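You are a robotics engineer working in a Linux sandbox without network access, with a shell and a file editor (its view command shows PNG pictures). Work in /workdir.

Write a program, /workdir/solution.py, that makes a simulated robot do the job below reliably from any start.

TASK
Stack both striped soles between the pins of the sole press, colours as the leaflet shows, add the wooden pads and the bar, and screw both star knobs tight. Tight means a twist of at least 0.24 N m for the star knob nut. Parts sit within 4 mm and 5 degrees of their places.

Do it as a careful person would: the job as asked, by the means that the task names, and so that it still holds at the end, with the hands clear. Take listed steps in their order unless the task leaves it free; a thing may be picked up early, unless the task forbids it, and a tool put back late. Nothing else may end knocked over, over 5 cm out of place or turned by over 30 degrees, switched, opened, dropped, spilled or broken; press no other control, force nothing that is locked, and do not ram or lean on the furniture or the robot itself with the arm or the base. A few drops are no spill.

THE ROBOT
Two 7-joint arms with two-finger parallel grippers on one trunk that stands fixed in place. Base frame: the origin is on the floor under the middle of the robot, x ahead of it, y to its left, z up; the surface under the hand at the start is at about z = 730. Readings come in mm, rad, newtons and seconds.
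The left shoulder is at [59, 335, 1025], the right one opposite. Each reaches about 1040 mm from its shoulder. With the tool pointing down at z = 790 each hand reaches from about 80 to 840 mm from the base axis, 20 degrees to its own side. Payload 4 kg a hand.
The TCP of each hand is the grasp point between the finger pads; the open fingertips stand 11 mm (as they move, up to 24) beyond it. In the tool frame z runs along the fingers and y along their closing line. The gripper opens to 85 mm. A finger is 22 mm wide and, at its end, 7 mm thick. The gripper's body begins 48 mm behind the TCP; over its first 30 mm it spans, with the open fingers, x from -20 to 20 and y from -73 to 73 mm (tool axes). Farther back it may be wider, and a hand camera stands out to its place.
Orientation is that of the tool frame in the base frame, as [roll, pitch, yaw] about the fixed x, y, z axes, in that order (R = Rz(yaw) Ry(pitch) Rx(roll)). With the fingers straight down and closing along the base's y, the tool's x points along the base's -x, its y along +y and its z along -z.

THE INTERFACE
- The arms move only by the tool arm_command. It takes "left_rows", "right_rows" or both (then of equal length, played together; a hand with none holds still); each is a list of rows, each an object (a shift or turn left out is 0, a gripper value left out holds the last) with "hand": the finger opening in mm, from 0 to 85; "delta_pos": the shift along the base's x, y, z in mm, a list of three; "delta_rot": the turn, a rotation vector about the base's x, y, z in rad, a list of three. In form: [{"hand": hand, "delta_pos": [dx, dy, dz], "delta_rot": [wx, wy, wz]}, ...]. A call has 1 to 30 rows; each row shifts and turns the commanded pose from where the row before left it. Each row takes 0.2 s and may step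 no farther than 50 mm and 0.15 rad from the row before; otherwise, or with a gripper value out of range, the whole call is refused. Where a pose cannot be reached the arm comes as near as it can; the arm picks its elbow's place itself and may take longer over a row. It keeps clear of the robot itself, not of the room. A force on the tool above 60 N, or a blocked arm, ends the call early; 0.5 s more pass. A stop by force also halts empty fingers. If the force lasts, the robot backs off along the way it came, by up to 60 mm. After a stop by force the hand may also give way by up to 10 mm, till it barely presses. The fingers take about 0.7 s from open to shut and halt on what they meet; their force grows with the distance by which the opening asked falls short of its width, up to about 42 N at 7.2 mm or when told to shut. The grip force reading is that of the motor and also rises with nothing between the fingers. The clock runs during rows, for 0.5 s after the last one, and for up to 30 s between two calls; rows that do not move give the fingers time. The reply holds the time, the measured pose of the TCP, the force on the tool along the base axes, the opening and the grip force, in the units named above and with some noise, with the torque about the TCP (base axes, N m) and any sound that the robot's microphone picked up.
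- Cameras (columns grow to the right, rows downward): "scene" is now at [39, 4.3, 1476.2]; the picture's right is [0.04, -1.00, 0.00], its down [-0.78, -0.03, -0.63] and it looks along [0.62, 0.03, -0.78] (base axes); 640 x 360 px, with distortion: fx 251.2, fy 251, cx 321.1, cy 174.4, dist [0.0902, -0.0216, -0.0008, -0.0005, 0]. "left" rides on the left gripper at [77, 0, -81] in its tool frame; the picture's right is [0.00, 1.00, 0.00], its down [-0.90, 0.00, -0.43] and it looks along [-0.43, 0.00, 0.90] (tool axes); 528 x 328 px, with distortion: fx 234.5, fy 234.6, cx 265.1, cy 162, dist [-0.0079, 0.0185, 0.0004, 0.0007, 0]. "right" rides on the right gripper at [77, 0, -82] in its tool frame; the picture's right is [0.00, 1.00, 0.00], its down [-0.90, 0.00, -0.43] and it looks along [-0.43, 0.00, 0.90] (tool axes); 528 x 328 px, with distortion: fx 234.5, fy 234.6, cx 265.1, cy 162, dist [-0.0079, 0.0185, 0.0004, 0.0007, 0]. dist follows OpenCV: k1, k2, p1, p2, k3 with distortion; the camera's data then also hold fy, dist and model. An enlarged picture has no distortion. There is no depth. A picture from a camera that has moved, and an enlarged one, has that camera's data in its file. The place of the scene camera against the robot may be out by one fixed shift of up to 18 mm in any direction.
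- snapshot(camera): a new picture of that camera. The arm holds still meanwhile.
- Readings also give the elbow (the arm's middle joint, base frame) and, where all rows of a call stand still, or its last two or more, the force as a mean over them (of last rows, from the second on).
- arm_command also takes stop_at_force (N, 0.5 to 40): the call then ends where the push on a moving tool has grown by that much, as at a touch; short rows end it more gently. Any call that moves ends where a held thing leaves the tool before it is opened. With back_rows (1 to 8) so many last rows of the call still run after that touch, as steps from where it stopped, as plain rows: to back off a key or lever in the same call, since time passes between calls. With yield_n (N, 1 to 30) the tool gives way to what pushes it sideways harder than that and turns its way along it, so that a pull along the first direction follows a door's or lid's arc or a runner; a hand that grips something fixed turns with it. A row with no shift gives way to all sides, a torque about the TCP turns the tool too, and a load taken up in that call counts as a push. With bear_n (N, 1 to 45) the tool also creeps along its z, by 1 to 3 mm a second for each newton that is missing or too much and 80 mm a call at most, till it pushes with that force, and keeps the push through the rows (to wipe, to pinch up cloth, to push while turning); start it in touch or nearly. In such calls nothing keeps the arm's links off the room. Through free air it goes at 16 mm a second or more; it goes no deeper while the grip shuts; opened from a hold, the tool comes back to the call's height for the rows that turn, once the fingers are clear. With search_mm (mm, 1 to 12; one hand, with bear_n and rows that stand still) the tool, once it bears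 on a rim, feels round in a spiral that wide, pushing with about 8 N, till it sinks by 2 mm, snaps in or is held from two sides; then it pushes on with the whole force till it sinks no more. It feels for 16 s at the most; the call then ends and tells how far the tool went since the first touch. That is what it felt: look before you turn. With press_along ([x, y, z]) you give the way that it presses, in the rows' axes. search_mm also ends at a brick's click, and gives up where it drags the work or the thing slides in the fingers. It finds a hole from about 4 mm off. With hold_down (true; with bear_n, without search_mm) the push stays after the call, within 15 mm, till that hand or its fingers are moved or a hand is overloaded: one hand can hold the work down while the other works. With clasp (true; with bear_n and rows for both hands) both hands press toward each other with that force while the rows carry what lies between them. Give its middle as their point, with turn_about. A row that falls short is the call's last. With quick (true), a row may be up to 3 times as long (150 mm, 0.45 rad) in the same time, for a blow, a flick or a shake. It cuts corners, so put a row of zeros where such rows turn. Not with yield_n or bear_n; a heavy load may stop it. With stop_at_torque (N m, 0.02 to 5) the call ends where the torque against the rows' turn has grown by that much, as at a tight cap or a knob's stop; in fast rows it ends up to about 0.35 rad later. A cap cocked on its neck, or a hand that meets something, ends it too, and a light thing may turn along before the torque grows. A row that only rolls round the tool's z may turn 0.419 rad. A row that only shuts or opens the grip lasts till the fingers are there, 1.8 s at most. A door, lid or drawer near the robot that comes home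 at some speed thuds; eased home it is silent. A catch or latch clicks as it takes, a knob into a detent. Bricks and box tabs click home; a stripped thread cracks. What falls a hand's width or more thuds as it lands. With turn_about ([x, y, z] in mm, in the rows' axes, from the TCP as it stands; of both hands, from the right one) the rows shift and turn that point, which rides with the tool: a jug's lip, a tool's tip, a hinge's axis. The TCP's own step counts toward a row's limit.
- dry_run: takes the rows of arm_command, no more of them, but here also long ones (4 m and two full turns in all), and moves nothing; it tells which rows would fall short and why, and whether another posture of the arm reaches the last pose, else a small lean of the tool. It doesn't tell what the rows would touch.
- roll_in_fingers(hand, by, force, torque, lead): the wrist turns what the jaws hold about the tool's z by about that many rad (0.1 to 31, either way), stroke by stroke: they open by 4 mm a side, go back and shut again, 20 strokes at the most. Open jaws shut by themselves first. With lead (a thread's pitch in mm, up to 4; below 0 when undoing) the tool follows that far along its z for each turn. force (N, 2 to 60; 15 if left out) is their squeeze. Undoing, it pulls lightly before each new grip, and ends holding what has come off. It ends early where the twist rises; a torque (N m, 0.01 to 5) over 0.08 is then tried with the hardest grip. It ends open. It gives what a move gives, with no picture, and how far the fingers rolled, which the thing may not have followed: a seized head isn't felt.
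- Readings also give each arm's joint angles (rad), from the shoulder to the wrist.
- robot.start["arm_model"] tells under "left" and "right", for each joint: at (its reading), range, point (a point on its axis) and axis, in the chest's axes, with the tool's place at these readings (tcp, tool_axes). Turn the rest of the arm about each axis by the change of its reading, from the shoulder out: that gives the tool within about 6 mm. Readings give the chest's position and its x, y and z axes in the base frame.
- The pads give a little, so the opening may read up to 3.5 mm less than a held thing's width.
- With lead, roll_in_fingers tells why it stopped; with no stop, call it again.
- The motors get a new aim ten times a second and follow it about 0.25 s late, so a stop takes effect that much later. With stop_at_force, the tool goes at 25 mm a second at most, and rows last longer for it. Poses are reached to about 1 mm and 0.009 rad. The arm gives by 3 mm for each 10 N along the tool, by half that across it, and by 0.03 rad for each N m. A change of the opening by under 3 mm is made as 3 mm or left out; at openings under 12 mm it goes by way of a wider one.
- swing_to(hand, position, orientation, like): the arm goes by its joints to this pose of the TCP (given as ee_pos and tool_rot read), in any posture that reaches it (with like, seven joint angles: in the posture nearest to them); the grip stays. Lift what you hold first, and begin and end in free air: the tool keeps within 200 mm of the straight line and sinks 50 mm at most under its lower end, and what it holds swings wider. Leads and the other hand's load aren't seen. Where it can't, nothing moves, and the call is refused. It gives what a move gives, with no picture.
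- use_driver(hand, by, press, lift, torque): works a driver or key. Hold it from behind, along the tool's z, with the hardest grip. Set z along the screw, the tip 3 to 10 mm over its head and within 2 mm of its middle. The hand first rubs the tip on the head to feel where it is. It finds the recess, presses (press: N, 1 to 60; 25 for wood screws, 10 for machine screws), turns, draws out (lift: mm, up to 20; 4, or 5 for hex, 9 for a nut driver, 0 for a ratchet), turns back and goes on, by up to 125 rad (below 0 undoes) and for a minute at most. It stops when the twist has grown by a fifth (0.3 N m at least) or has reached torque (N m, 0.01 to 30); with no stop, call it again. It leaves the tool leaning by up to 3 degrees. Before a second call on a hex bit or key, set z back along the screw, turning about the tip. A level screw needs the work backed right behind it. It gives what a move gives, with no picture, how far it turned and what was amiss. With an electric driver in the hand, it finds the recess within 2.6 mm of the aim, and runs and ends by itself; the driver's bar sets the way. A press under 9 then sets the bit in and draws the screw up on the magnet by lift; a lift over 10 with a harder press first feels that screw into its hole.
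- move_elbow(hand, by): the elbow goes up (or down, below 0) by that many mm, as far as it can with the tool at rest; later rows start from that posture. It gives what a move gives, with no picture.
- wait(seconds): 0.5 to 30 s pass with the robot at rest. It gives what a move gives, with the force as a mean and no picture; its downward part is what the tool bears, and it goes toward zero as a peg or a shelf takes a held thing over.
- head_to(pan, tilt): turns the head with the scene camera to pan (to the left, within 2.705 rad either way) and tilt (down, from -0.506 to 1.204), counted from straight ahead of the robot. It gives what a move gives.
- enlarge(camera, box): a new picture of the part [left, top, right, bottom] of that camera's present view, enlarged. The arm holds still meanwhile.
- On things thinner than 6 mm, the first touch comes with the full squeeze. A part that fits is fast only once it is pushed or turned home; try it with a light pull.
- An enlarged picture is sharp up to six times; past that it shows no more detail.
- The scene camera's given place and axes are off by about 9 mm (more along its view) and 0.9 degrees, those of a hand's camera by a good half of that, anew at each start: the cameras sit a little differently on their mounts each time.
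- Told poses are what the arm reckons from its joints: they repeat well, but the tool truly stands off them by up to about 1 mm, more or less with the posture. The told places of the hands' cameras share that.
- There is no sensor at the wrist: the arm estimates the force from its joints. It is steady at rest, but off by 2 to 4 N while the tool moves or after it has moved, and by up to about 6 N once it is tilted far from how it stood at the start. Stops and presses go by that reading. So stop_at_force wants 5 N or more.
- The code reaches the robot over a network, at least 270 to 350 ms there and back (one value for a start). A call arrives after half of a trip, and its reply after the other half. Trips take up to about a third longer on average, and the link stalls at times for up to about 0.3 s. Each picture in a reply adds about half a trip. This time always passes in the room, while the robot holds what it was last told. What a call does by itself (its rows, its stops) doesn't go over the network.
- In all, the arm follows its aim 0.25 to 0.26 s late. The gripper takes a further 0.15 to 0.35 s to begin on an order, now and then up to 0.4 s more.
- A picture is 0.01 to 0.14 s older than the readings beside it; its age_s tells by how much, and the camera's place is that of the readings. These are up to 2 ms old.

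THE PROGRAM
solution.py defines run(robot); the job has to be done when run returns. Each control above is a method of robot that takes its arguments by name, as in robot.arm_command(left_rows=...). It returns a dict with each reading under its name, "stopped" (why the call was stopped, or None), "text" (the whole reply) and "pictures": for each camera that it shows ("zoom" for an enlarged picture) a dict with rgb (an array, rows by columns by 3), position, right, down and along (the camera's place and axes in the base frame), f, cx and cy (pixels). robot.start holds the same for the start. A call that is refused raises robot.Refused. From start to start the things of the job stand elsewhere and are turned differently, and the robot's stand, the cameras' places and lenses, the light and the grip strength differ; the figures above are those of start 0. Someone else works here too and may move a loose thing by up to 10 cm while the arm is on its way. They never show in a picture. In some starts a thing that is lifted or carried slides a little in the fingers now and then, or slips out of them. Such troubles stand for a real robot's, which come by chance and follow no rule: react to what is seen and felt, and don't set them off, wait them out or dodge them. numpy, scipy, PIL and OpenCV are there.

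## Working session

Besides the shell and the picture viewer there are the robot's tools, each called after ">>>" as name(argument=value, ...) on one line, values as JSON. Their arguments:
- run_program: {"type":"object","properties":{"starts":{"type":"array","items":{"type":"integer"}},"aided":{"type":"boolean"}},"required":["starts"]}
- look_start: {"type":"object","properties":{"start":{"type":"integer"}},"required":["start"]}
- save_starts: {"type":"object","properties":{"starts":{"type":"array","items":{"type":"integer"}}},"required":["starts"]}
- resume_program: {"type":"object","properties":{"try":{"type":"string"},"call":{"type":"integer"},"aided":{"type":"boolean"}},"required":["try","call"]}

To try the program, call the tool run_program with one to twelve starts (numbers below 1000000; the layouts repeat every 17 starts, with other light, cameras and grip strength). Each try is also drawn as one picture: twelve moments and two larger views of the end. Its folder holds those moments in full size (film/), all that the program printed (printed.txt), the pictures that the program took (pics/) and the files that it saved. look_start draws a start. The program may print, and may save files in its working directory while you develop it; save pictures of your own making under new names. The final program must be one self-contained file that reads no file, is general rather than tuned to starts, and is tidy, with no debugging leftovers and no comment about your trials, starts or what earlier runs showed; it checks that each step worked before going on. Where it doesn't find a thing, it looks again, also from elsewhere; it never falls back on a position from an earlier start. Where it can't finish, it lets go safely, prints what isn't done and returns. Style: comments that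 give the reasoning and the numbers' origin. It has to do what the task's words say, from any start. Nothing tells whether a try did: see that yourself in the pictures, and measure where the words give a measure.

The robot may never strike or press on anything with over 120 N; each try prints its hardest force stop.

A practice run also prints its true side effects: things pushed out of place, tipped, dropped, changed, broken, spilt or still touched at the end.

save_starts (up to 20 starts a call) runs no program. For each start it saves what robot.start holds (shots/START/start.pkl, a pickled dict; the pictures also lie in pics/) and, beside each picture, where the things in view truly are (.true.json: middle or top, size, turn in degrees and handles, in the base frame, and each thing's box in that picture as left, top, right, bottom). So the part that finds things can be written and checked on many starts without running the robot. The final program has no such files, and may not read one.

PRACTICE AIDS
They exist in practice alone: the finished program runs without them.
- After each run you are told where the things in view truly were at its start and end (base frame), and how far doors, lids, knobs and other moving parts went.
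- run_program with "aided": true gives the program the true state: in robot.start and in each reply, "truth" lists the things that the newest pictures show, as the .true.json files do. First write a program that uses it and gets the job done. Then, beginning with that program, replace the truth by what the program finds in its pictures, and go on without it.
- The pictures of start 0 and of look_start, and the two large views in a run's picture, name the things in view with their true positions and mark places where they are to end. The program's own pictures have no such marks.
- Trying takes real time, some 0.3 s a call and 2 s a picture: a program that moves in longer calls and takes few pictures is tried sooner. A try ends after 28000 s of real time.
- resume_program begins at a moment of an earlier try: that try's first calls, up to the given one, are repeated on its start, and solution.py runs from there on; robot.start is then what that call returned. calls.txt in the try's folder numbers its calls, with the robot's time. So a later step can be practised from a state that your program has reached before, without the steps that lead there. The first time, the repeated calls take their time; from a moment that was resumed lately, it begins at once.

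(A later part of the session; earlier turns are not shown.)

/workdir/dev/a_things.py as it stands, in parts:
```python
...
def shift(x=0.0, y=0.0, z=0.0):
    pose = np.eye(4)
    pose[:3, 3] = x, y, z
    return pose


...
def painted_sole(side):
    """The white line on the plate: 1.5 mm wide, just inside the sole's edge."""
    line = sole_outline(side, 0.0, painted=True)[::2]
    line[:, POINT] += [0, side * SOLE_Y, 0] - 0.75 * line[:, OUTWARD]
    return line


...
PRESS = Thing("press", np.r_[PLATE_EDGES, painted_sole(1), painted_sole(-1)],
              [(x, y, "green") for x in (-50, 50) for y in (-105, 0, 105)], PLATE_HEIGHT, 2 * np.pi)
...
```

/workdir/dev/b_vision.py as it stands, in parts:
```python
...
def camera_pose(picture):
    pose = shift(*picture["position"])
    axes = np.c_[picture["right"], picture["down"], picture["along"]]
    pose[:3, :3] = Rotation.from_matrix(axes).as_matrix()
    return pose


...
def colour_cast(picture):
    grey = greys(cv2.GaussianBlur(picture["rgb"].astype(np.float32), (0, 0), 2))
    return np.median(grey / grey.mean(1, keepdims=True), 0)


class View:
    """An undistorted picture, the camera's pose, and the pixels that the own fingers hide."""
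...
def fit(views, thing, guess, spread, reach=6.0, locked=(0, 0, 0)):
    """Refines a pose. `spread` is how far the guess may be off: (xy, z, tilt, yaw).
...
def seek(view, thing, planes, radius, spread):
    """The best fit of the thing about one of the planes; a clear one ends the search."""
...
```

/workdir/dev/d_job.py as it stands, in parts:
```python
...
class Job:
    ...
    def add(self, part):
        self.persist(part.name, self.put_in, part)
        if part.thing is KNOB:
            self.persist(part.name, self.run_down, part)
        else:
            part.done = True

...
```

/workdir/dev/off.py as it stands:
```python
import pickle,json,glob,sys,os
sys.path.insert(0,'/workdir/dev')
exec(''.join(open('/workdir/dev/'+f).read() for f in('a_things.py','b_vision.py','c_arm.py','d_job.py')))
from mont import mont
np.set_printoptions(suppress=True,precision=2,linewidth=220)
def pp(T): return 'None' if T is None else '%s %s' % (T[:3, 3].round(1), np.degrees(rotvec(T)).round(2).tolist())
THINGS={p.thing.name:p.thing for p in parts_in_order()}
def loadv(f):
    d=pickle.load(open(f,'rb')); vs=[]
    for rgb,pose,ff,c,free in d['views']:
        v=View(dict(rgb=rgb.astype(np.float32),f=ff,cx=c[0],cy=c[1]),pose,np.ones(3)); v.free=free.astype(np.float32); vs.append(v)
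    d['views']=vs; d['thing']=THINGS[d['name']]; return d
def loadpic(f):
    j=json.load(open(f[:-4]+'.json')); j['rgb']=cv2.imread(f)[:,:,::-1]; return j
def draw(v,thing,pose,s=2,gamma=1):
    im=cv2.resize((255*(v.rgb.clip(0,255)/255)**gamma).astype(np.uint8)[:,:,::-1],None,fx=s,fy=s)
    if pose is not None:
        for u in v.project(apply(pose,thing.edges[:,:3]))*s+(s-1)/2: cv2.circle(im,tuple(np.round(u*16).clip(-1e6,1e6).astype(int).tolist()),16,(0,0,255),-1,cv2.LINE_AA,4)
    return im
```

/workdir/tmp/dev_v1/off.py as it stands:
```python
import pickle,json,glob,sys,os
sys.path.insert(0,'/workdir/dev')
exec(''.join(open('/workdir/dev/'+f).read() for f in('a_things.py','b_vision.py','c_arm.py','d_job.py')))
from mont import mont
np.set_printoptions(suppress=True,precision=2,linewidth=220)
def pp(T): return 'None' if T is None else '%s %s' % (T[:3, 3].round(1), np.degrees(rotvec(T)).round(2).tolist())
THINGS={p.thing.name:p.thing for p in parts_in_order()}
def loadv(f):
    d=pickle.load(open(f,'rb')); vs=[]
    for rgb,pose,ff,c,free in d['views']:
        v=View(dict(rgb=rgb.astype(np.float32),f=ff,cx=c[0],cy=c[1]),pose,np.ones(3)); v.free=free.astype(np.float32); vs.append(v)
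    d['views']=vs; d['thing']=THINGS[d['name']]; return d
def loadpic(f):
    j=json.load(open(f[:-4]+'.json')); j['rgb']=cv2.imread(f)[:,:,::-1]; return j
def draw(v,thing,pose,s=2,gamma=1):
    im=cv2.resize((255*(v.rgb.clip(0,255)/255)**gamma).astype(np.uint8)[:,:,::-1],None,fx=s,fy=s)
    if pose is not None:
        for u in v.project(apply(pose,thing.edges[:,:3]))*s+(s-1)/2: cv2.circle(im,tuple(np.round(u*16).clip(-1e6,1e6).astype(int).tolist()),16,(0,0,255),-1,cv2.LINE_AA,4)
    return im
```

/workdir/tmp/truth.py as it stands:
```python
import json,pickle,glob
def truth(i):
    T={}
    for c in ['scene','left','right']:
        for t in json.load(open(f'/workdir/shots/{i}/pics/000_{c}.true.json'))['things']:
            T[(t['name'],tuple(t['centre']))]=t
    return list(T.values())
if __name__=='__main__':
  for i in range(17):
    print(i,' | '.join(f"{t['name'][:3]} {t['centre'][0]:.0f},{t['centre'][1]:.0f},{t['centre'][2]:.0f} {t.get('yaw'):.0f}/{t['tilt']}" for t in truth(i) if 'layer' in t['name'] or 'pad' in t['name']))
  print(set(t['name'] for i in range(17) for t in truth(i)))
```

View /workdir/tmp/all.png

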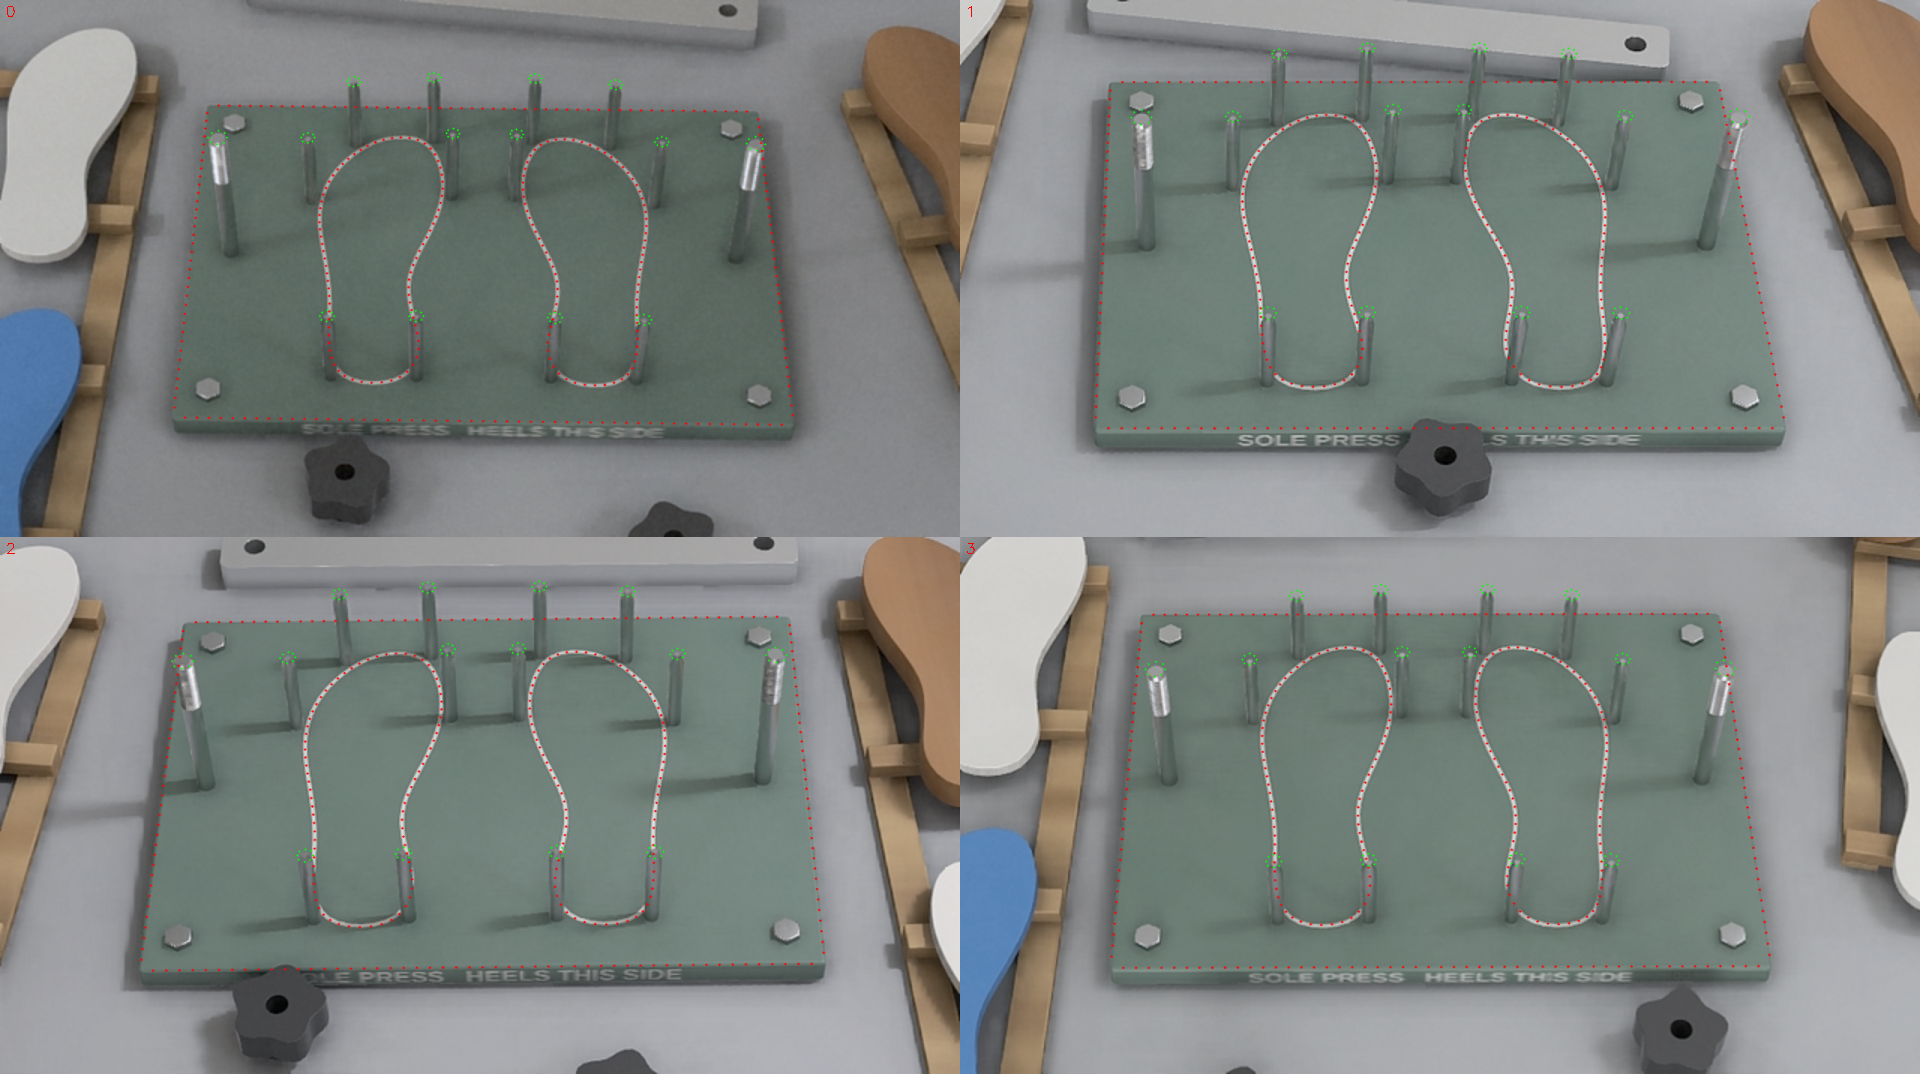

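```bash
cd /workdir && cat > tmp/t2.py <<'EOF'
import sys; sys.path.insert(0,'dev')
from off import *
seen=set(); ims=[]
LINES=PRESS._replace(edges=np.r_[painted_sole(1),painted_sole(-1)])
for r in sorted(glob.glob('runs/*'))[::-1]:
    z=sorted(glob.glob(r+'/pics/*zoom.png'))
    if len(z)<2 or not glob.glob(r+'/pics/000_scene.png'): continue
    a,b=loadpic(z[0]),loadpic(z[1])
    if a['position'][2]<1300 or b['position'][2]<1300 or r.split('_')[1] in seen: continue
    seen.add(r.split('_')[1])
    cast=colour_cast(loadpic(r+'/pics/000_scene.png'))
    cam=camera_pose(a)
    f0=seek(View(a,cam,cast),PRESS,[shift(610,0,742)],250,(8,8,.015,.1))
    v=View(b,cam,cast)
    print(r,'wide',pp(f0.pose),'%.2f'%f0.support)
    for reach in (4,6,9):
        f=fit([v],LINES,f0.pose,(8,15,.015,.05),reach=reach); print('   one',reach,pp(f.pose),'%.2f'%f.support)
    fs=[fit([v],LINES,shift(dx)@f0.pose,(8,15,.015,.05)) for dx in (-6,-3,0,3,6)]
    for f in fs: print('    ',pp(f.pose),'%.2f'%f.support)
EOF
python tmp/t2.py
```

```text
runs/022_start9 wide [ 589.7 -125.   740.4] [-0.52, 0.19, -0.35] 0.83
   one 4 [ 590.4 -125.3  739.5] [-0.44, 0.21, -0.28] 0.93
   one 6 [ 590.4 -125.3  739.5] [-0.44, 0.21, -0.28] 0.93
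   one 9 [ 590.3 -125.3  739.6] [-0.44, 0.21, -0.28] 0.93
     [ 590.3 -125.3  739.6] [-0.44, 0.22, -0.28] 0.93
     [ 590.3 -125.3  739.6] [-0.44, 0.22, -0.28] 0.93
     [ 590.4 -125.3  739.5] [-0.44, 0.21, -0.28] 0.93
     [ 590.4 -125.3  739.5] [-0.44, 0.2, -0.28] 0.93
     [ 590.4 -125.3  739.5] [-0.44, 0.2, -0.28] 0.93
runs/022_start4 wide [656.1  58.6 748.3] [0.2, -0.01, 0.11] 0.77
   one 4 [656.8  58.4 747.5] [0.27, -0.17, 0.16] 0.96
   one 6 [656.8  58.4 747.5] [0.26, -0.17, 0.16] 0.96
   one 9 [656.8  58.4 747.5] [0.27, -0.17, 0.16] 0.96
     [656.8  58.4 747.5] [0.27, -0.17, 0.16] 0.96
     [656.8  58.4 747.5] [0.27, -0.17, 0.16] 0.96
     [656.8  58.4 747.5] [0.26, -0.17, 0.16] 0.96
     [656.8  58.4 747.4] [0.27, -0.17, 0.16] 0.96
     [656.8  58.4 747.4] [0.26, -0.18, 0.16] 0.96
runs/022_start16 wide [668.5 -20.2 758.6] [-0.16, 1.81, -1.11] 0.61
   one 4 [662.1 -20.7 761.1] [0.22, -0.68, -0.7] 0.88
   one 6 [662.1 -20.7 761.1] [0.22, -0.67, -0.71] 0.88
   one 9 [662.1 -20.7 761.2] [0.22, -0.67, -0.71] 0.88
     [662.1 -20.7 761.2] [0.21, -0.67, -0.71] 0.88
     [662.1 -20.7 761.2] [0.22, -0.67, -0.7] 0.88
     [662.1 -20.7 761.1] [0.22, -0.67, -0.71] 0.88
     [662.2 -20.7 761.1] [0.22, -0.68, -0.7] 0.88
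     [662.2 -20.7 761.1] [0.22, -0.68, -0.71] 0.88
runs/022_start12 wide [ 595.3 -105.1  742.9] [0.18, -0.12, -0.28] 0.82
   one 4 [ 595.6 -105.3  742.6] [0.25, 0.05, -0.39] 0.92
   one 6 [ 595.6 -105.3  742.6] [0.25, 0.06, -0.39] 0.93
   one 9 [ 595.6 -105.3  742.6] [0.25, 0.05, -0.39] 0.93
     [ 595.6 -105.3  742.6] [0.25, 0.06, -0.39] 0.93
     [ 595.5 -105.3  742.6] [0.25, 0.06, -0.39] 0.93
     [ 595.6 -105.3  742.6] [0.25, 0.06, -0.39] 0.93
     [ 595.6 -105.3  742.6] [0.25, 0.05, -0.39] 0.92
     [ 595.6 -105.3  742.5] [0.25, 0.04, -0.39] 0.93
runs/018_start5 wide [669.7   1.8 751.3] [-0.59, -0.72, 0.18] 0.75
   one 4 [670.    1.6 750.1] [-0.75, -0.93, 0.13] 0.90
   one 6 [670.    1.6 750.1] [-0.74, -0.93, 0.13] 0.90
   one 9 [670.    1.6 750.1] [-0.74, -0.93, 0.13] 0.90
     [670.    1.6 750.1] [-0.75, -0.92, 0.13] 0.90
     [670.    1.6 750.1] [-0.75, -0.93, 0.12] 0.90
     [670.    1.6 750.1] [-0.74, -0.93, 0.13] 0.90
     [670.    1.6 750.1] [-0.73, -0.93, 0.14] 0.91
     [670.1   1.6 750. ] [-0.74, -0.94, 0.13] 0.90
runs/018_start14 wide [539.9 -23.9 734. ] [0.36, 1.12, 0.33] 0.81
   one 4 [538.8 -23.9 734.9] [0.35, 1.45, 0.41] 0.97
   one 6 [538.8 -23.9 734.9] [0.35, 1.45, 0.4] 0.97
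   one 9 [538.8 -23.9 734.9] [0.35, 1.45, 0.41] 0.97
     [538.7 -23.9 735. ] [0.34, 1.45, 0.4] 0.97
     [538.7 -23.9 734.9] [0.35, 1.45, 0.4] 0.97
     [538.8 -23.9 734.9] [0.35, 1.45, 0.4] 0.97
     [538.8 -23.9 734.9] [0.35, 1.45, 0.4] 0.97
     [538.8 -23.9 734.9] [0.34, 1.45, 0.4] 0.97
runs/015_start1 wide [634.6 -85.5 757. ] [-0.06, 0.38, -0.04] 0.74
   one 4 [635.3 -85.7 756.5] [-0.16, 0.42, -0.04] 0.91
   one 6 [635.3 -85.6 756.5] [-0.16, 0.43, -0.04] 0.91
   one 9 [635.3 -85.7 756.5] [-0.16, 0.43, -0.04] 0.91
     [635.2 -85.6 756.6] [-0.15, 0.44, -0.04] 0.91
     [635.3 -85.6 756.5] [-0.15, 0.43, -0.04] 0.91
     [635.3 -85.6 756.5] [-0.16, 0.43, -0.04] 0.91
     [635.3 -85.7 756.5] [-0.16, 0.43, -0.04] 0.91
     [635.3 -85.7 756.5] [-0.17, 0.42, -0.04] 0.91
runs/010_start0 wide [639.5  31.4 752.4] [-0.04, 0.2, 0.87] 0.83
   one 4 [640.1  31.5 751.6] [-0.2, 0.29, 0.75] 0.91
   one 6 [640.1  31.5 751.6] [-0.19, 0.28, 0.75] 0.91
   one 9 [640.1  31.5 751.6] [-0.19, 0.28, 0.75] 0.91
     [640.1  31.5 751.6] [-0.19, 0.28, 0.75] 0.91
     [640.1  31.5 751.6] [-0.19, 0.29, 0.75] 0.91
     [640.1  31.5 751.6] [-0.19, 0.28, 0.75] 0.91
     [640.1  31.5 751.6] [-0.19, 0.28, 0.75] 0.91
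     [640.2  31.5 751.6] [-0.2, 0.28, 0.75] 0.91
```

```bash
cd /workdir && cat dev/t_grip.py; python dev/t_grip.py; python - <<'EOF'
import json,glob
f=sorted(glob.glob('/workdir/shots/16/pics/*scene*.true.json'))[0]
j=json.load(open(f))
j=j if isinstance(j,list) else j.get('things',j)
for t in j: print({k:v for k,v in t.items() if k!='box'})
EOF
```

```text
from off import *
import time
sys.path.insert(0,'tmp')
from truth import truth
REL={0:(142,-9),1:(134,17),2:(144,16),3:(150,15),4:(125.5,21),5:(146,21),6:(160,18),7:(134,8),8:(135,10),9:(118.3,22),10:(149,10),11:(124.3,0),12:(117.2,14.7),13:(174,16),14:(175,12),15:(142,4),16:(181,-4)}
for i in range(17):
    s=pickle.load(open(f'shots/{i}/start.pkl','rb'))
    class R: start=s
    job=Job(R); bar=[t for t in truth(i) if 'bar' in t['name']][0]
    job.press=shift(bar['centre'][0]-REL[i][0],bar['centre'][1]-REL[i][1],742)
    for a in job.arms: a.press=job.press
    for p in job.parts[:12]: p.pose=job.press@p.seat; p.lost=False
    b=job.parts[12]; b.pose=shift(*bar['centre'][:2],744)@turn(z=np.radians(bar['yaw']+90)); b.lost=False
    t=time.time(); g=job.choose_grip(b); t=time.time()-t
    boxes=hand_boxes(38); tool=b.pose@g.roll@g.hold; r,goal=most_room(boxes,tool,job.obstacles(job.press,b.pose))
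    print(i,g.arm.name,pp(g.hold@DOWN),'roll',np.degrees(rotvec(g.roll)),'room %.1f aside %.1f'%(r,difference(tool,goal)[1]),'seat room',clearance(boxes,g.seat@g.hold,job.obstacles(job.press,g.seat)),'cpu %.1f'%t)
0 left [ 0.  50.4 14.1] [-28.71, -28.71, -86.64] roll [-0.   -4.01  0.  ] room 3.2 aside -2.5 seat room [9.93] cpu 0.4
1 right [ -0.  -11.2  14. ] [21.56, -21.56, 88.11] roll [-0. -0.  0.] room 6.0 aside 0.0 seat room [9.5] cpu 0.1
2 right [-0.  -7.6 13.9] [14.39, -14.39, 89.16] roll [-0. -0.  0.] room 5.3 aside -0.0 seat room [9.32] cpu 0.2
3 right [-0.   0.  11.7] [-0.0, -0.0, 90.0] roll [-0. -0.  0.] room 6.0 aside -0.0 seat room [9.28] cpu 0.3
4 left [ 0.  50.4 13.5] [-28.71, -28.71, -86.64] roll [0. 0. 0.] room 2.1 aside -3.5 seat room [9.39] cpu 1.1
5 left [ 0.  14.4 13.5] [-28.71, -28.71, -86.64] roll [0. 0. 0.] room 4.5 aside -1.0 seat room [9.65] cpu 0.1
6 left [ 0.  11.2 14. ] [-21.56, -21.56, -88.11] roll [0. 0. 0.] room 6.0 aside 0.0 seat room [9.5] cpu 0.2
7 right [-0.  -3.9 13.1] [7.2, -7.2, 89.79] roll [-0. -0.  0.] room 6.0 aside -0.0 seat room [9.25] cpu 0.4
8 right [-0.  -7.6 13.9] [14.39, -14.39, 89.16] roll [-0. -0.  0.] room 5.4 aside 0.0 seat room [9.32] cpu 0.6
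9 left [ 0.  47.2 14. ] [-21.56, -21.56, -88.11] roll [0. 0. 0.] room 2.8 aside -3.0 seat room [8.36] cpu 3.3
10 left [ 0.  14.4 16. ] [-28.71, -28.71, -86.64] roll [-0.   -8.02  0.  ] room 3.7 aside -1.0 seat room [11.04] cpu 0.1
11 right [-0.   0.  11.7] [-0.0, -0.0, 90.0] roll [-0. -0.  0.] room 4.3 aside 0.5 seat room [9.28] cpu 0.3
12 right [ -0.  -12.   11.7] [-0.0, -0.0, 90.0] roll [-0. -0.  0.] room 1.3 aside 4.5 seat room [2.69] cpu 2.5
13 right [-0.   0.  11.7] [-0.0, -0.0, 90.0] roll [-0. -0.  0.] room 6.0 aside 0.0 seat room [9.28] cpu 0.3
14 left [ 0.   7.6 13.9] [-14.39, -14.39, -89.16] roll [0. 0. 0.] room 6.0 aside 0.0 seat room [9.32] cpu 0.3
15 right [-0.  -3.9 13.1] [7.2, -7.2, 89.79] roll [-0. -0.  0.] room 5.6 aside 0.0 seat room [9.25] cpu 0.4
16 right [ -0.  -14.4  16. ] [28.71, -28.71, 86.64] roll [-0.   -8.02  0.  ] room 5.2 aside 0.0 seat room [11.04] cpu 0.1
{'name': 'black sole layer', 'centre': [720.0, 269.0, 745.0], 'size': [59.0, 149.0, 6.0], 'yaw': 88.0, 'tilt': 180, 'foot_top_z': [742.0, 748.0]}
{'name': 'orange sole layer', 'centre': [543.0, 364.0, 745.0], 'size': [59.0, 149.0, 6.0], 'yaw': 88.0, 'tilt': 180, 'foot_top_z': [742.0, 748.0]}
{'name': 'white sole layer', 'centre': [716.0, 181.0, 745.0], 'size': [59.0, 149.0, 6.0], 'yaw': 88.0, 'tilt': 180, 'foot_top_z': [742.0, 748.0]}
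{'name': 'blue sole layer', 'centre': [537.0, 188.0, 745.0], 'size': [59.0, 149.0, 6.0], 'yaw': 88.0, 'tilt': 180, 'foot_top_z': [742.0, 748.0]}
{'name': 'yellow sole layer', 'centre': [723.0, 357.0, 745.0], 'size': [59.0, 149.0, 6.0], 'yaw': 88.0, 'tilt': 180, 'foot_top_z': [742.0, 748.0]}
{'name': 'pressure pad', 'centre': [540.0, 276.0, 749.0], 'size': [59.0, 149.0, 14.0], 'yaw': 88.0, 'tilt': 180, 'foot_top_z': [742.0, 756.0]}
{'name': 'black sole layer', 'centre': [559.0, -366.0, 745.0], 'size': [59.0, 149.0, 6.0], 'yaw': -79.0, 'tilt': 0, 'foot_top_z': [742.0, 748.0]}
{'name': 'orange sole layer', 'centre': [752.0, -418.0, 745.0], 'size': [59.0, 149.0, 6.0], 'yaw': -79.0, 'tilt': 0, 'foot_top_z': [742.0, 748.0]}
{'name': 'white sole layer', 'centre': [542.0, -280.0, 745.0], 'size': [59.0, 149.0, 6.0], 'yaw': -79.0, 'tilt': 0, 'foot_top_z': [742.0, 748.0]}
{'name': 'blue sole layer', 'centre': [735.0, -332.0, 745.0], 'size': [59.0, 149.0, 6.0], 'yaw': -79.0, 'tilt': 0, 'foot_top_z': [742.0, 748.0]}
{'name': 'yellow sole layer', 'centre': [575.0, -453.0, 745.0], 'size': [59.0, 149.0, 6.0], 'yaw': -79.0, 'tilt': 0, 'foot_top_z': [742.0, 748.0]}
{'name': 'pressure pad', 'centre': [718.0, -246.0, 749.0], 'size': [59.0, 149.0, 14.0], 'yaw': -79.0, 'tilt': 0, 'foot_top_z': [742.0, 756.0]}
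{'name': 'press bar', 'centre': [825.0, -29.0, 737.0], 'size': [262.0, 26.0, 14.0], 'yaw': -96.0, 'tilt': 0, 'foot_top_z': [730.0, 744.0]}
{'name': 'star knob nut', 'centre': [491.0, -98.0, 740.0], 'size': [35.0, 35.0, 21.0], 'yaw': -129.0, 'tilt': 0, 'foot_top_z': [730.0, 751.0]}
{'name': 'star knob nut', 'centre': [523.0, 38.0, 740.0], 'size': [35.0, 35.0, 21.0], 'yaw': -9.0, 'tilt': 0, 'foot_top_z': [730.0, 751.0]}
{'name': 'slatted rest', 'centre': [630.0, 273.0, 736.0], 'size': [256.0, 278.0, 12.0], 'yaw': -92.0, 'tilt': 0, 'foot_top_z': [730.0, 742.0]}
```

```bash
cd /workdir && grep -E "TWIST|ROLL|^The " runs/022_start12/printed.txt | cut -c1-330 | head -40
```

```text
   ROLL {'hand': 'left', 'by': 31, 'lead': 1.25, 'torque': 0.4} {'stopped': None, 't': 719.8, 'fingers rolled': 15.533, 'strokes': 6} [600.3, -4.5, 838.6] 2.731
   ROLL {'hand': 'left', 'by': np.float64(20.02982883863669), 'lead': 1.25, 'torque': 0.4} {'stopped': None, 't': 780.5, 'fingers rolled': 12.566, 'strokes': 5} [600.1, -4.1, 836.0] 2.714
   ROLL {'hand': 'left', 'by': np.float64(7.46382883863669), 'lead': 1.25, 'torque': 0.4} {'stopped': None, 't': 825.0, 'fingers rolled': 7.47, 'strokes': 4} [600.1, -4.3, 835.6] 0.942
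   ROLL {'hand': 'right', 'by': 31, 'lead': 1.25, 'torque': 0.4} {'stopped': None, 't': 930.5, 'fingers rolled': 16.406, 'strokes': 6} [600.9, -236.1, 836.8] -2.889
   ROLL {'hand': 'right', 'by': np.float64(19.15682883863669), 'lead': 1.25, 'torque': 0.4} {'stopped': None, 't': 992.3, 'fingers rolled': 12.566, 'strokes': 5} [599.8, -236.2, 835.7] -2.882
   ROLL {'hand': 'right', 'by': np.float64(6.590828838636689), 'lead': 1.25, 'torque': 0.4} {'stopped': None, 't': 1036.8, 'fingers rolled': 6.597, 'strokes': 4} [600.2, -235.9, 835.0] -0.485
   TWIST [383] right knob turned 0.272 twist -0.03 [0.0, 0.02, 0.05, 0.08, 0.12, 0.09, 0.07] [0.11, 0.12, 0.13, 0.12, 0.12, 0.14, 0.14, 0.16, 0.13, 0.14, 0.11, 0.13, 0.12, 0.1, 0.05, 0.05, 0.01, 0.05, 0.07, 0.04] ['0.83', '0.88'] err [-0.3 -0.4  1.6] true yaw 101.0 tilt 0
   ROLL {'hand': 'right', 'by': 10.053096491487338, 'lead': 1.25, 'torque': 0.4} {'stopped': 'the twist at the wrist rose to the torque asked for', 't': 1106.1, 'fingers rolled': 1.274, 'strokes': 3} [600.1, -236.5, 833.1] -1.44
   TWIST [416] right knob turned -0.011 twist 0.14 [0.08, 0.04, 0.04, 0.05, 0.05, -0.01, -0.02] [0.47, 0.48, 0.42, 0.37, 0.04, 0.09, 0.28, 0.4, 0.38, 0.27, -0.04, 0.37, 0.38, 0.36, 0.23, 0.06, 0.24, 0.07, 0.06, 0.4] ['0.89', '0.85'] 
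   TWIST [448] right knob turned -0.011 twist 0.22 [0.06, 0.08, 0.13, 0.09, 0.09, 0.1, 0.04] [0.49, 0.54, 0.13, 0.14, 0.41, 0.31, 0.23, 0.22, 0.02, 0.08, 0.13, 0.42, 0.16, 0.3, -0.05, 0.12, 0.29, 0.28, 0.48, 0.36] ['0.87', '0.93'] 
   TWIST [480] right knob turned -0.010 twist 0.08 [0.05, 0.02, 0.05, 0.02, -0.01, 0.02, 0.06] [0.13, 0.56, 0.35, 0.59, 0.46, 0.31, 0.43, 0.54, 0.29, -0.2, 0.43, 0.07, 0.19, 0.1, -0.02, -0.12, 0.05, -0.08, 0.33, 0.33] ['0.87', '0.88'] 
   TWIST [512] right knob turned -0.011 twist 0.15 [0.14, 0.13, 0.09, 0.12, 0.09, 0.12, 0.11] [0.48, 0.15, 0.21, 0.62, 0.53, 0.06, 0.53, 0.48, -0.13, 0.1, 0.26, 0.41, 0.35, 0.15, -0.21, -0.08, 0.11, 0.4, 0.48, 0.39] ['0.93', '0.90'] 
   TWIST [544] right knob turned -0.007 twist 0.09 [0.17, 0.17, 0.12, 0.14, 0.15, 0.16, 0.15] [0.2, 0.5, 0.41, 0.66, 0.47, 0.16, 0.3, 0.55, 0.49, 0.57, 0.13, 0.31, 0.42, 0.2, 0.12, 0.26, 0.19, 0.2, 0.29, 0.27] ['0.87', '0.87'] 
   TWIST [576] right knob turned -0.009 twist 0.12 [0.02, 0.02, -0.02, -0.05, 0.02, 0.04, 0.09] [0.24, 0.42, 0.59, 0.04, 0.61, 0.32, 0.49, 0.52, 0.41, 0.09, 0.51, 0.28, 0.15, 0.33, 0.41, 0.36, -0.22, 0.22, 0.07, 0.24] ['0.86', '0.88'] 
   TWIST [608] right knob turned -0.011 twist 0.18 [0.09, 0.08, 0.11, 0.14, 0.15, 0.12, 0.11] [0.22, 0.67, 0.57, 0.35, 0.37, 0.46, 0.39, 0.53, 0.5, -0.09, 0.45, 0.45, 0.39, 0.15, 0.26, 0.29, 0.31, 0.14, 0.33, 0.43] ['0.92', '0.87'] 
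The right knob: it does not get tight; its twist is 0.18 N m.
   TWIST [643] right knob turned -0.007 twist 0.12 [0.14, 0.13, 0.12, 0.06, 0.06, 0.03, 0.07] [0.2, 0.49, 0.48, 0.11, 0.6, 0.5, 0.45, 0.35, 0.18, 0.21, 0.48, 0.41, 0.43, 0.34, 0.14, 0.32, 0.22, -0.09, 0.22, 0.3] ['0.88', '0.86'] 
   TWIST [675] right knob turned -0.007 twist 0.19 [0.09, 0.08, 0.07, 0.02, -0.03, 0.0, 0.08] [0.62, 0.48, 0.31, 0.53, 0.06, 0.47, 0.52, 0.51, 0.03, 0.38, 0.3, 0.4, 0.36, 0.45, 0.34, 0.15, 0.18, 0.18, 0.26, 0.34] ['0.91', '0.89'] 
   TWIST [707] right knob turned -0.012 twist 0.14 [0.04, 0.05, 0.05, 0.04, -0.02, 0.03, 0.03] [0.19, 0.18, 0.35, 0.2, 0.54, 0.54, -0.05, 0.49, 0.29, 0.35, 0.41, 0.39, 0.38, 0.34, 0.22, 0.21, 0.18, -0.02, 0.25, 0.21] ['0.89', '0.86'] 
   TWIST [739] right knob turned -0.012 twist 0.17 [-0.02, 0.01, 0.02, 0.04, -0.01, 0.06, 0.05] [0.57, 0.57, 0.4, 0.21, 0.57, 0.16, 0.53, 0.48, 0.09, 0.28, 0.22, 0.34, 0.4, 0.15, 0.22, 0.25, 0.29, -0.06, 0.14, 0.39] ['0.86', '0.84'] 
   TWIST [771] right knob turned -0.010 twist 0.10 [0.14, 0.11, 0.13, 0.14, 0.16, 0.13, 0.12] [0.59, 0.61, 0.58, 0.1, 0.58, 0.38, 0.4, 0.37, 0.45, 0.35, 0.42, 0.21, 0.42, 0.38, 0.33, 0.22, 0.14, 0.28, 0.19, 0.35] ['0.86', '0.88'] 
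   TWIST [803] right knob turned -0.012 twist 0.14 [0.04, 0.0, 0.02, -0.01, 0.03, 0.05, 0.02] [0.21, 0.23, 0.57, 0.47, 0.05, 0.35, 0.44, 0.07, 0.07, 0.27, 0.09, 0.27, 0.19, 0.24, 0.19, 0.2, 0.09, 0.03, 0.22, 0.26] ['0.86', '0.90'] 
   TWIST [835] right knob turned -0.010 twist 0.19 [0.12, 0.15, 0.1, 0.05, 0.07, 0.13, 0.08] [0.28, 0.57, 0.35, 0.41, 0.58, 0.2, 0.54, 0.37, 0.35, 0.13, 0.47, 0.42, 0.2, 0.41, 0.26, 0.24, 0.25, 0.25, 0.33, 0.34] ['0.89', '0.88'] 
   TWIST [867] right knob turned -0.011 twist 0.08 [0.0, 0.03, 0.06, 0.13, 0.14, 0.15, 0.07] [0.16, 0.39, 0.33, 0.6, 0.24, 0.44, 0.54, 0.48, 0.33, 0.26, 0.43, 0.42, 0.49, 0.46, 0.35, 0.11, 0.32, 0.17, 0.05, 0.25] ['0.89', '0.87'] 
The right knob: it does not get tight; its twist is 0.08 N m.
   TWIST [902] right knob turned -0.009 twist 0.17 [0.14, 0.1, 0.08, 0.06, 0.06, 0.08, 0.09] [0.67, 0.65, 0.13, 0.56, 0.55, 0.09, 0.6, 0.36, 0.46, 0.34, 0.46, 0.44, 0.04, 0.24, 0.25, 0.39, 0.21, 0.14, 0.28, 0.2] ['0.84', '0.88'] 
   TWIST [934] right knob turned -0.010 twist 0.13 [0.16, 0.16, 0.14, 0.15, 0.15, 0.14, 0.15] [0.26, 0.71, 0.66, 0.27, 0.66, 0.48, 0.04, 0.28, 0.6, 0.51, 0.32, 0.48, 0.46, 0.34, 0.41, 0.37, 0.15, 0.08, 0.37, 0.42] ['0.89', '0.88'] 
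   TWIST [966] right knob turned -0.008 twist 0.23 [0.02, 0.0, 0.01, -0.01, -0.01, -0.01, 0.07] [-0.01, 0.41, 0.56, 0.27, -0.09, 0.36, 0.46, 0.36, 0.22, 0.5, 0.34, 0.12, 0.46, 0.25, 0.17, 0.21, 0.36, 0.22, 0.11, 0.27] ['0.87', '0.88'] 
   TWIST [998] right knob turned -0.013 twist 0.18 [0.04, 0.04, 0.02, 0.02, 0.07, 0.07, 0.04] [0.58, 0.32, 0.19, 0.55, 0.52, 0.39, 0.05, 0.17, 0.5, 0.36, 0.03, 0.27, 0.28, 0.37, 0.33, 0.21, 0.27, 0.13, 0.24, 0.28] ['0.87', '0.90'] 
   TWIST [1030] right knob turned -0.009 twist 0.19 [-0.08, -0.06, 0.01, -0.02, -0.02, -0.04, -0.04] [-0.01, 0.5, 0.5, 0.07, 0.25, 0.43, 0.01, 0.12, 0.28, 0.36, 0.29, 0.08, 0.28, 0.25, 0.19, 0.11, 0.19, -0.19, 0.3, 0.4] ['0.87', '0.88'] 
   TWIST [1062] right knob turned -0.009 twist 0.14 [-0.05, -0.03, -0.03, 0.01, -0.01, -0.03, 0.02] [0.6, 0.59, 0.12, 0.41, 0.22, 0.32, 0.44, 0.47, 0.07, 0.05, 0.4, 0.3, 0.3, 0.18, 0.32, 0.31, 0.06, 0.1, 0.18, -0.02] ['0.84', '0.88'] 
   TWIST [1094] right knob turned -0.008 twist 0.16 [0.09, 0.06, 0.06, 0.12, 0.12, 0.15, 0.14] [0.32, 0.72, 0.67, 0.57, 0.59, 0.19, 0.62, 0.61, 0.01, 0.58, 0.28, 0.18, 0.36, 0.45, 0.18, 0.45, 0.27, 0.29, 0.03, 0.29] ['0.86', '0.87'] 
   TWIST [1126] right knob turned -0.008 twist 0.13 [0.08, 0.13, 0.16, 0.17, 0.2, 0.18, 0.15] [0.4, 0.57, 0.66, 0.52, 0.49, 0.63, 0.6, 0.02, 0.28, 0.56, 0.56, 0.13, 0.29, 0.27, 0.49, 0.38, 0.4, 0.37, 0.16, 0.15] ['0.89', '0.89'] 
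The right knob: it does not get tight; its twist is 0.13 N m.
   TWIST [1161] right knob turned -0.006 twist 0.19 [0.03, 0.05, 0.08, 0.09, 0.1, 0.04, 0.04] [0.21, 0.61, 0.62, 0.54, 0.11, 0.49, 0.44, 0.47, 0.42, 0.34, 0.3, 0.51, 0.38, 0.34, 0.3, 0.33, 0.19, 0.31, 0.22, 0.22] ['0.89', '0.91'] 
   TWIST [1193] right knob turned -0.009 twist 0.19 [0.09, 0.08, 0.07, 0.11, 0.11, 0.09, 0.1] [0.19, 0.62, 0.55, 0.24, 0.55, 0.24, 0.38, 0.58, -0.03, 0.18, 0.16, 0.46, 0.43, 0.43, 0.25, 0.41, 0.12, 0.13, 0.38, 0.4] ['0.90', '0.90'] 
   TWIST [1225] right knob turned -0.009 twist 0.10 [0.07, 0.06, 0.1, 0.07, 0.04, 0.05, 0.11] [0.45, 0.22, 0.35, 0.61, 0.46, 0.52, -0.1, 0.3, 0.4, 0.47, 0.36, 0.34, 0.37, 0.1, 0.32, 0.17, 0.29, 0.21, -0.04, 0.25] ['0.87', '0.85'] 
   TWIST [1257] right knob turned -0.008 twist 0.14 [0.08, 0.08, 0.08, 0.07, 0.06, 0.04, 0.07] [0.39, 0.42, 0.66, 0.13, 0.32, 0.63, 0.36, 0.52, 0.49, -0.21, 0.5, 0.2, 0.4, 0.2, 0.19, 0.12, 0.41, 0.27, -0.02, 0.27] ['0.84', '0.88'] 
   TWIST [1289] right knob turned -0.009 twist 0.07 [0.06, 0.1, 0.11, 0.14, 0.07, 0.08, 0.09] [0.46, 0.64, 0.45, 0.05, 0.62, 0.59, 0.44, 0.53, 0.34, 0.56, 0.55, 0.51, 0.41, 0.08, 0.37, 0.17, 0.08, 0.2, 0.16, 0.24] ['0.89', '0.89'] 
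   TWIST [1321] right knob turned -0.011 twist 0.20 [0.04, 0.04, 0.09, 0.06, 0.07, 0.09, 0.12] [0.29, 0.71, 0.55, 0.28, 0.64, 0.53, -0.08, 0.48, 0.62, 0.02, 0.37, 0.53, 0.09, 0.21, 0.37, 0.42, 0.43, 0.19, 0.26, 0.07] ['0.91', '0.90'] 
```

```bash
cd /workdir && grep -E "TWIST|ROLL|^The " runs/022_start12/printed.txt | grep -E "left|holds" | cut -c1-330 | sed -n 4,16p; for s in 12 16; do grep -E "hand (bar|knob|left pad)" runs/022_start$s/printed.txt | grep -oE "gap [0-9.]+ f [0-9.]+" | head -2; done; for r in 018_start5 018_start14; do grep -E "TWIST|ROLL|^The " runs/$r/printed.txt | cut -c1-300 | tail -12;  grep -E "hand (bar|knob|left pad)" runs/$r/printed.txt | grep -oE "gap [0-9.]+ f [0-9.]+" | head -1; done
```

```text
The right knob holds a twist of 0.49 N m.
   TWIST [1409] left knob turned 0.154 twist 0.35 [0.01, -0.02, -0.06, -0.07, -0.08, -0.09, -0.08] [0.22, 0.34, 0.32, 0.21, 0.31, 0.34, 0.17, 0.27, 0.33, 0.36, -0.03, 0.29, 0.27, 0.27, 0.37, 0.31, 0.3, 0.14, 0.35, 0.31] ['0.96', '0.91'] 
   ROLL {'hand': 'left', 'by': 10.053096491487338, 'lead': 1.25, 'torque': 0.4} {'stopped': 'the twist at the wrist rose to the torque asked for', 't': 2442.2, 'fingers rolled': 0.017, 'strokes': 2} [599.4, -3.8, 832.3] 0.175
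   TWIST [1442] left knob turned 0.298 twist 0.08 [0.11, 0.09, 0.09, 0.07, 0.04, 0.07, 0.07] [0.22, 0.42, 0.2, 0.33, 0.31, 0.38, 0.37, 0.4, 0.14, 0.07, 0.07, 0.28, 0.1, 0.03, 0.18, 0.35, -0.02, -0.06, 0.34, 0.17] ['0.89', '0.86'] 
   ROLL {'hand': 'left', 'by': 10.053096491487338, 'lead': 1.25, 'torque': 0.4} {'stopped': 'the twist at the wrist rose to the torque asked for', 't': 2495.1, 'fingers rolled': 0.017, 'strokes': 2} [599.6, -3.7, 833.1] 0.093
   TWIST [1475] left knob turned 0.209 twist 0.27 [0.0, 0.04, 0.01, 0.0, 0.03, 0.08, 0.04] [0.36, 0.31, 0.37, 0.32, 0.42, 0.41, 0.16, 0.22, 0.44, 0.36, 0.19, 0.35, 0.34, 0.18, 0.45, 0.05, 0.4, 0.4, 0.34, 0.32] ['0.88', '0.93'] 
   ROLL {'hand': 'left', 'by': 10.053096491487338, 'lead': 1.25, 'torque': 0.4} {'stopped': 'the twist at the wrist rose to the torque asked for', 't': 2549.7, 'fingers rolled': 0.349, 'strokes': 2} [599.7, -4.1, 833.0] 0.55
   TWIST [1508] left knob turned 0.166 twist 0.14 [0.05, 0.08, 0.06, 0.08, 0.07, 0.05, -0.03] [0.07, 0.16, 0.12, 0.41, 0.13, 0.41, 0.32, 0.44, 0.46, 0.06, 0.24, 0.01, 0.36, 0.41, 0.37, 0.28, 0.24, -0.01, 0.21, 0.23] ['0.96', '0.93'] 
   ROLL {'hand': 'left', 'by': 10.053096491487338, 'lead': 1.25, 'torque': 0.4} {'stopped': 'the twist at the wrist rose to the torque asked for', 't': 2606.7, 'fingers rolled': 0.628, 'strokes': 2} [600.1, -4.2, 833.1] -0.253
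   TWIST [1527] left knob turned 0.035 twist 0.48 [0.11, 0.07, 0.1, 0.1, 0.06, 0.1, 0.1] [0.52, 0.43, 0.67, 0.34, 0.66, 0.75] ['0.93', '0.90'] 
The left knob holds a twist of 0.48 N m.
The right knob holds a twist of 0.49 N m.
   TWIST [1768] left knob turned 0.027 twist 0.51 [0.12, 0.11, 0.09, 0.12, 0.14, 0.14, 0.09] [0.71, 0.77, 0.55, 0.59, 0.52] ['0.94', '0.94'] 
gap 39.6 f 43.6
gap 39.6 f 44.0
gap 39.5 f 39.3
gap 39.5 f 39.4
   ROLL {'hand': 'left', 'by': 20.106192982974676, 'lead': 1.25, 'torque': 0.4} {'stopped': 'the twist at the wrist rose to the torque asked for', 't': 1323.4, 'fingers rolled': 0.803, 'strokes': 2} [649.9, 145.5, 833.0] -0.03
   TWIST 0.30 [0.05, -0.02, 0.28, 0.28, 0.02, 0.14, 0.14, 0.18, 0.26, 0.19, 0.2, -0.02, 0.05, 0.1, 0.04, 0.13, 0.09, 0.2, 0.26, 0.17, 0.21, 0.42, 0.25, 0.21, 0.23, 0.2, 0.29, 0.52, 0.37, 0.46]
The left knob: its twist is only 0.30 N m.
   ROLL {'hand': 'left', 'by': 20.106192982974676, 'lead': 1.25, 'torque': 0.4} {'stopped': 'the twist at the wrist rose to the torque asked for', 't': 1388.3, 'fingers rolled': 0.017, 'strokes': 2} [650.9, 145.0, 832.6] 0.129
   TWIST 0.20 [0.07, 0.08, 0.1, -0.02, 0.14, 0.03, 0.16, 0.29, 0.26, 0.28, 0.24, 0.12, -0.06, 0.27, 0.14, 0.21, 0.21, 0.23, 0.09, 0.22, 0.15, 0.18, 0.24, 0.06, -0.06, 0.14, 0.15, 0.09, 0.22, 0.03]
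The left knob: its twist is only 0.20 N m.
   ROLL {'hand': 'left', 'by': 20.106192982974676, 'lead': 1.25, 'torque': 0.4} {'stopped': 'the twist at the wrist rose to the torque asked for', 't': 1469.8, 'fingers rolled': 3.159, 'strokes': 4} [649.1, 145.9, 834.0] 0.03
   TWIST 0.49 [0.09, 0.13, 0.14, 0.15, 0.11, 0.16, 0.25, 0.46, 0.37, 0.39, 0.55, 0.69]
The left knob is tight, at about 0.49 N m.
   ROLL {'hand': 'right', 'by': 20.106192982974676, 'lead': 1.25, 'torque': 0.4} {'stopped': 'the twist at the wrist rose to the torque asked for', 't': 1518.7, 'fingers rolled': 0.017, 'strokes': 2} [650.4, -85.9, 834.5] -0.056
   TWIST 0.52 [0.14, 0.03, 0.15, 0.13, 0.15, -0.07, 0.37, 0.4, 0.52, 0.58, 0.68]
The right knob is tight, at about 0.52 N m.
gap 39.6 f 23.8
   ROLL {'hand': 'right', 'by': 31, 'lead': 1.25, 'torque': 0.4} {'stopped': None, 't': 972.5, 'fingers rolled': 16.057, 'strokes': 6} [550.0, -135.8, 838.2] -2.957
   ROLL {'hand': 'right', 'by': np.float64(19.50582883863669), 'lead': 1.25, 'torque': 0.4} {'stopped': None, 't': 1034.9, 'fingers rolled': 12.566, 'strokes': 5} [549.9, -136.0, 835.6] -2.934
   ROLL {'hand': 'right', 'by': np.float64(6.939828838636688), 'lead': 1.25, 'torque': 0.4} {'stopped': None, 't': 1080.5, 'fingers rolled': 6.946, 'strokes': 4} [550.3, -136.0, 835.1] -0.852
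   ROLL {'hand': 'right', 'by': 20.106192982974676, 'lead': 1.25, 'torque': 0.4} {'stopped': 'the twist at the wrist rose to the torque asked for', 't': 1110.5, 'fingers rolled': 1.641, 'strokes': 3} [549.8, -136.1, 834.2] -0.77
   TWIST 0.49 [-0.03, -0.14, 0.03, 0.04, -0.06, -0.35, 0.15, 0.15, 0.59, 0.32]
The right knob is tight, at about 0.49 N m.
   ROLL {'hand': 'left', 'by': 20.106192982974676, 'lead': 1.25, 'torque': 0.4} {'stopped': 'the twist at the wrist rose to the torque asked for', 't': 1163.2, 'fingers rolled': 0.628, 'strokes': 2} [549.7, 96.0, 830.7] -0.344
   TWIST 0.34 [-0.07, -0.03, -0.07, -0.03, -0.02, -0.17, 0.23, 0.2, -0.17, -0.15, 0.17, -0.05, 0.36, 0.08, 0.25, 0.01, 0.32, 0.02, -0.01, -0.11, 0.38, 0.23, 0.35, -0.12, -0.02, 0.1, -0.12, -0.08, 0.36, 0.07]
The left knob is tight, at about 0.34 N m.
   ROLL {'hand': 'right', 'by': 20.106192982974676, 'lead': 1.25, 'torque': 0.4} {'stopped': 'the twist at the wrist rose to the torque asked for', 't': 1237.4, 'fingers rolled': 0.017, 'strokes': 2} [549.3, -136.3, 834.3] -0.258
   TWIST 0.51 [0.08, 0.03, 0.1, 0.08, 0.08, 0.36, 0.08, 0.64, 0.45, 0.39, 0.58, 0.52, 0.64]
The right knob is tight, at about 0.51 N m.
gap 39.6 f 41.6
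```

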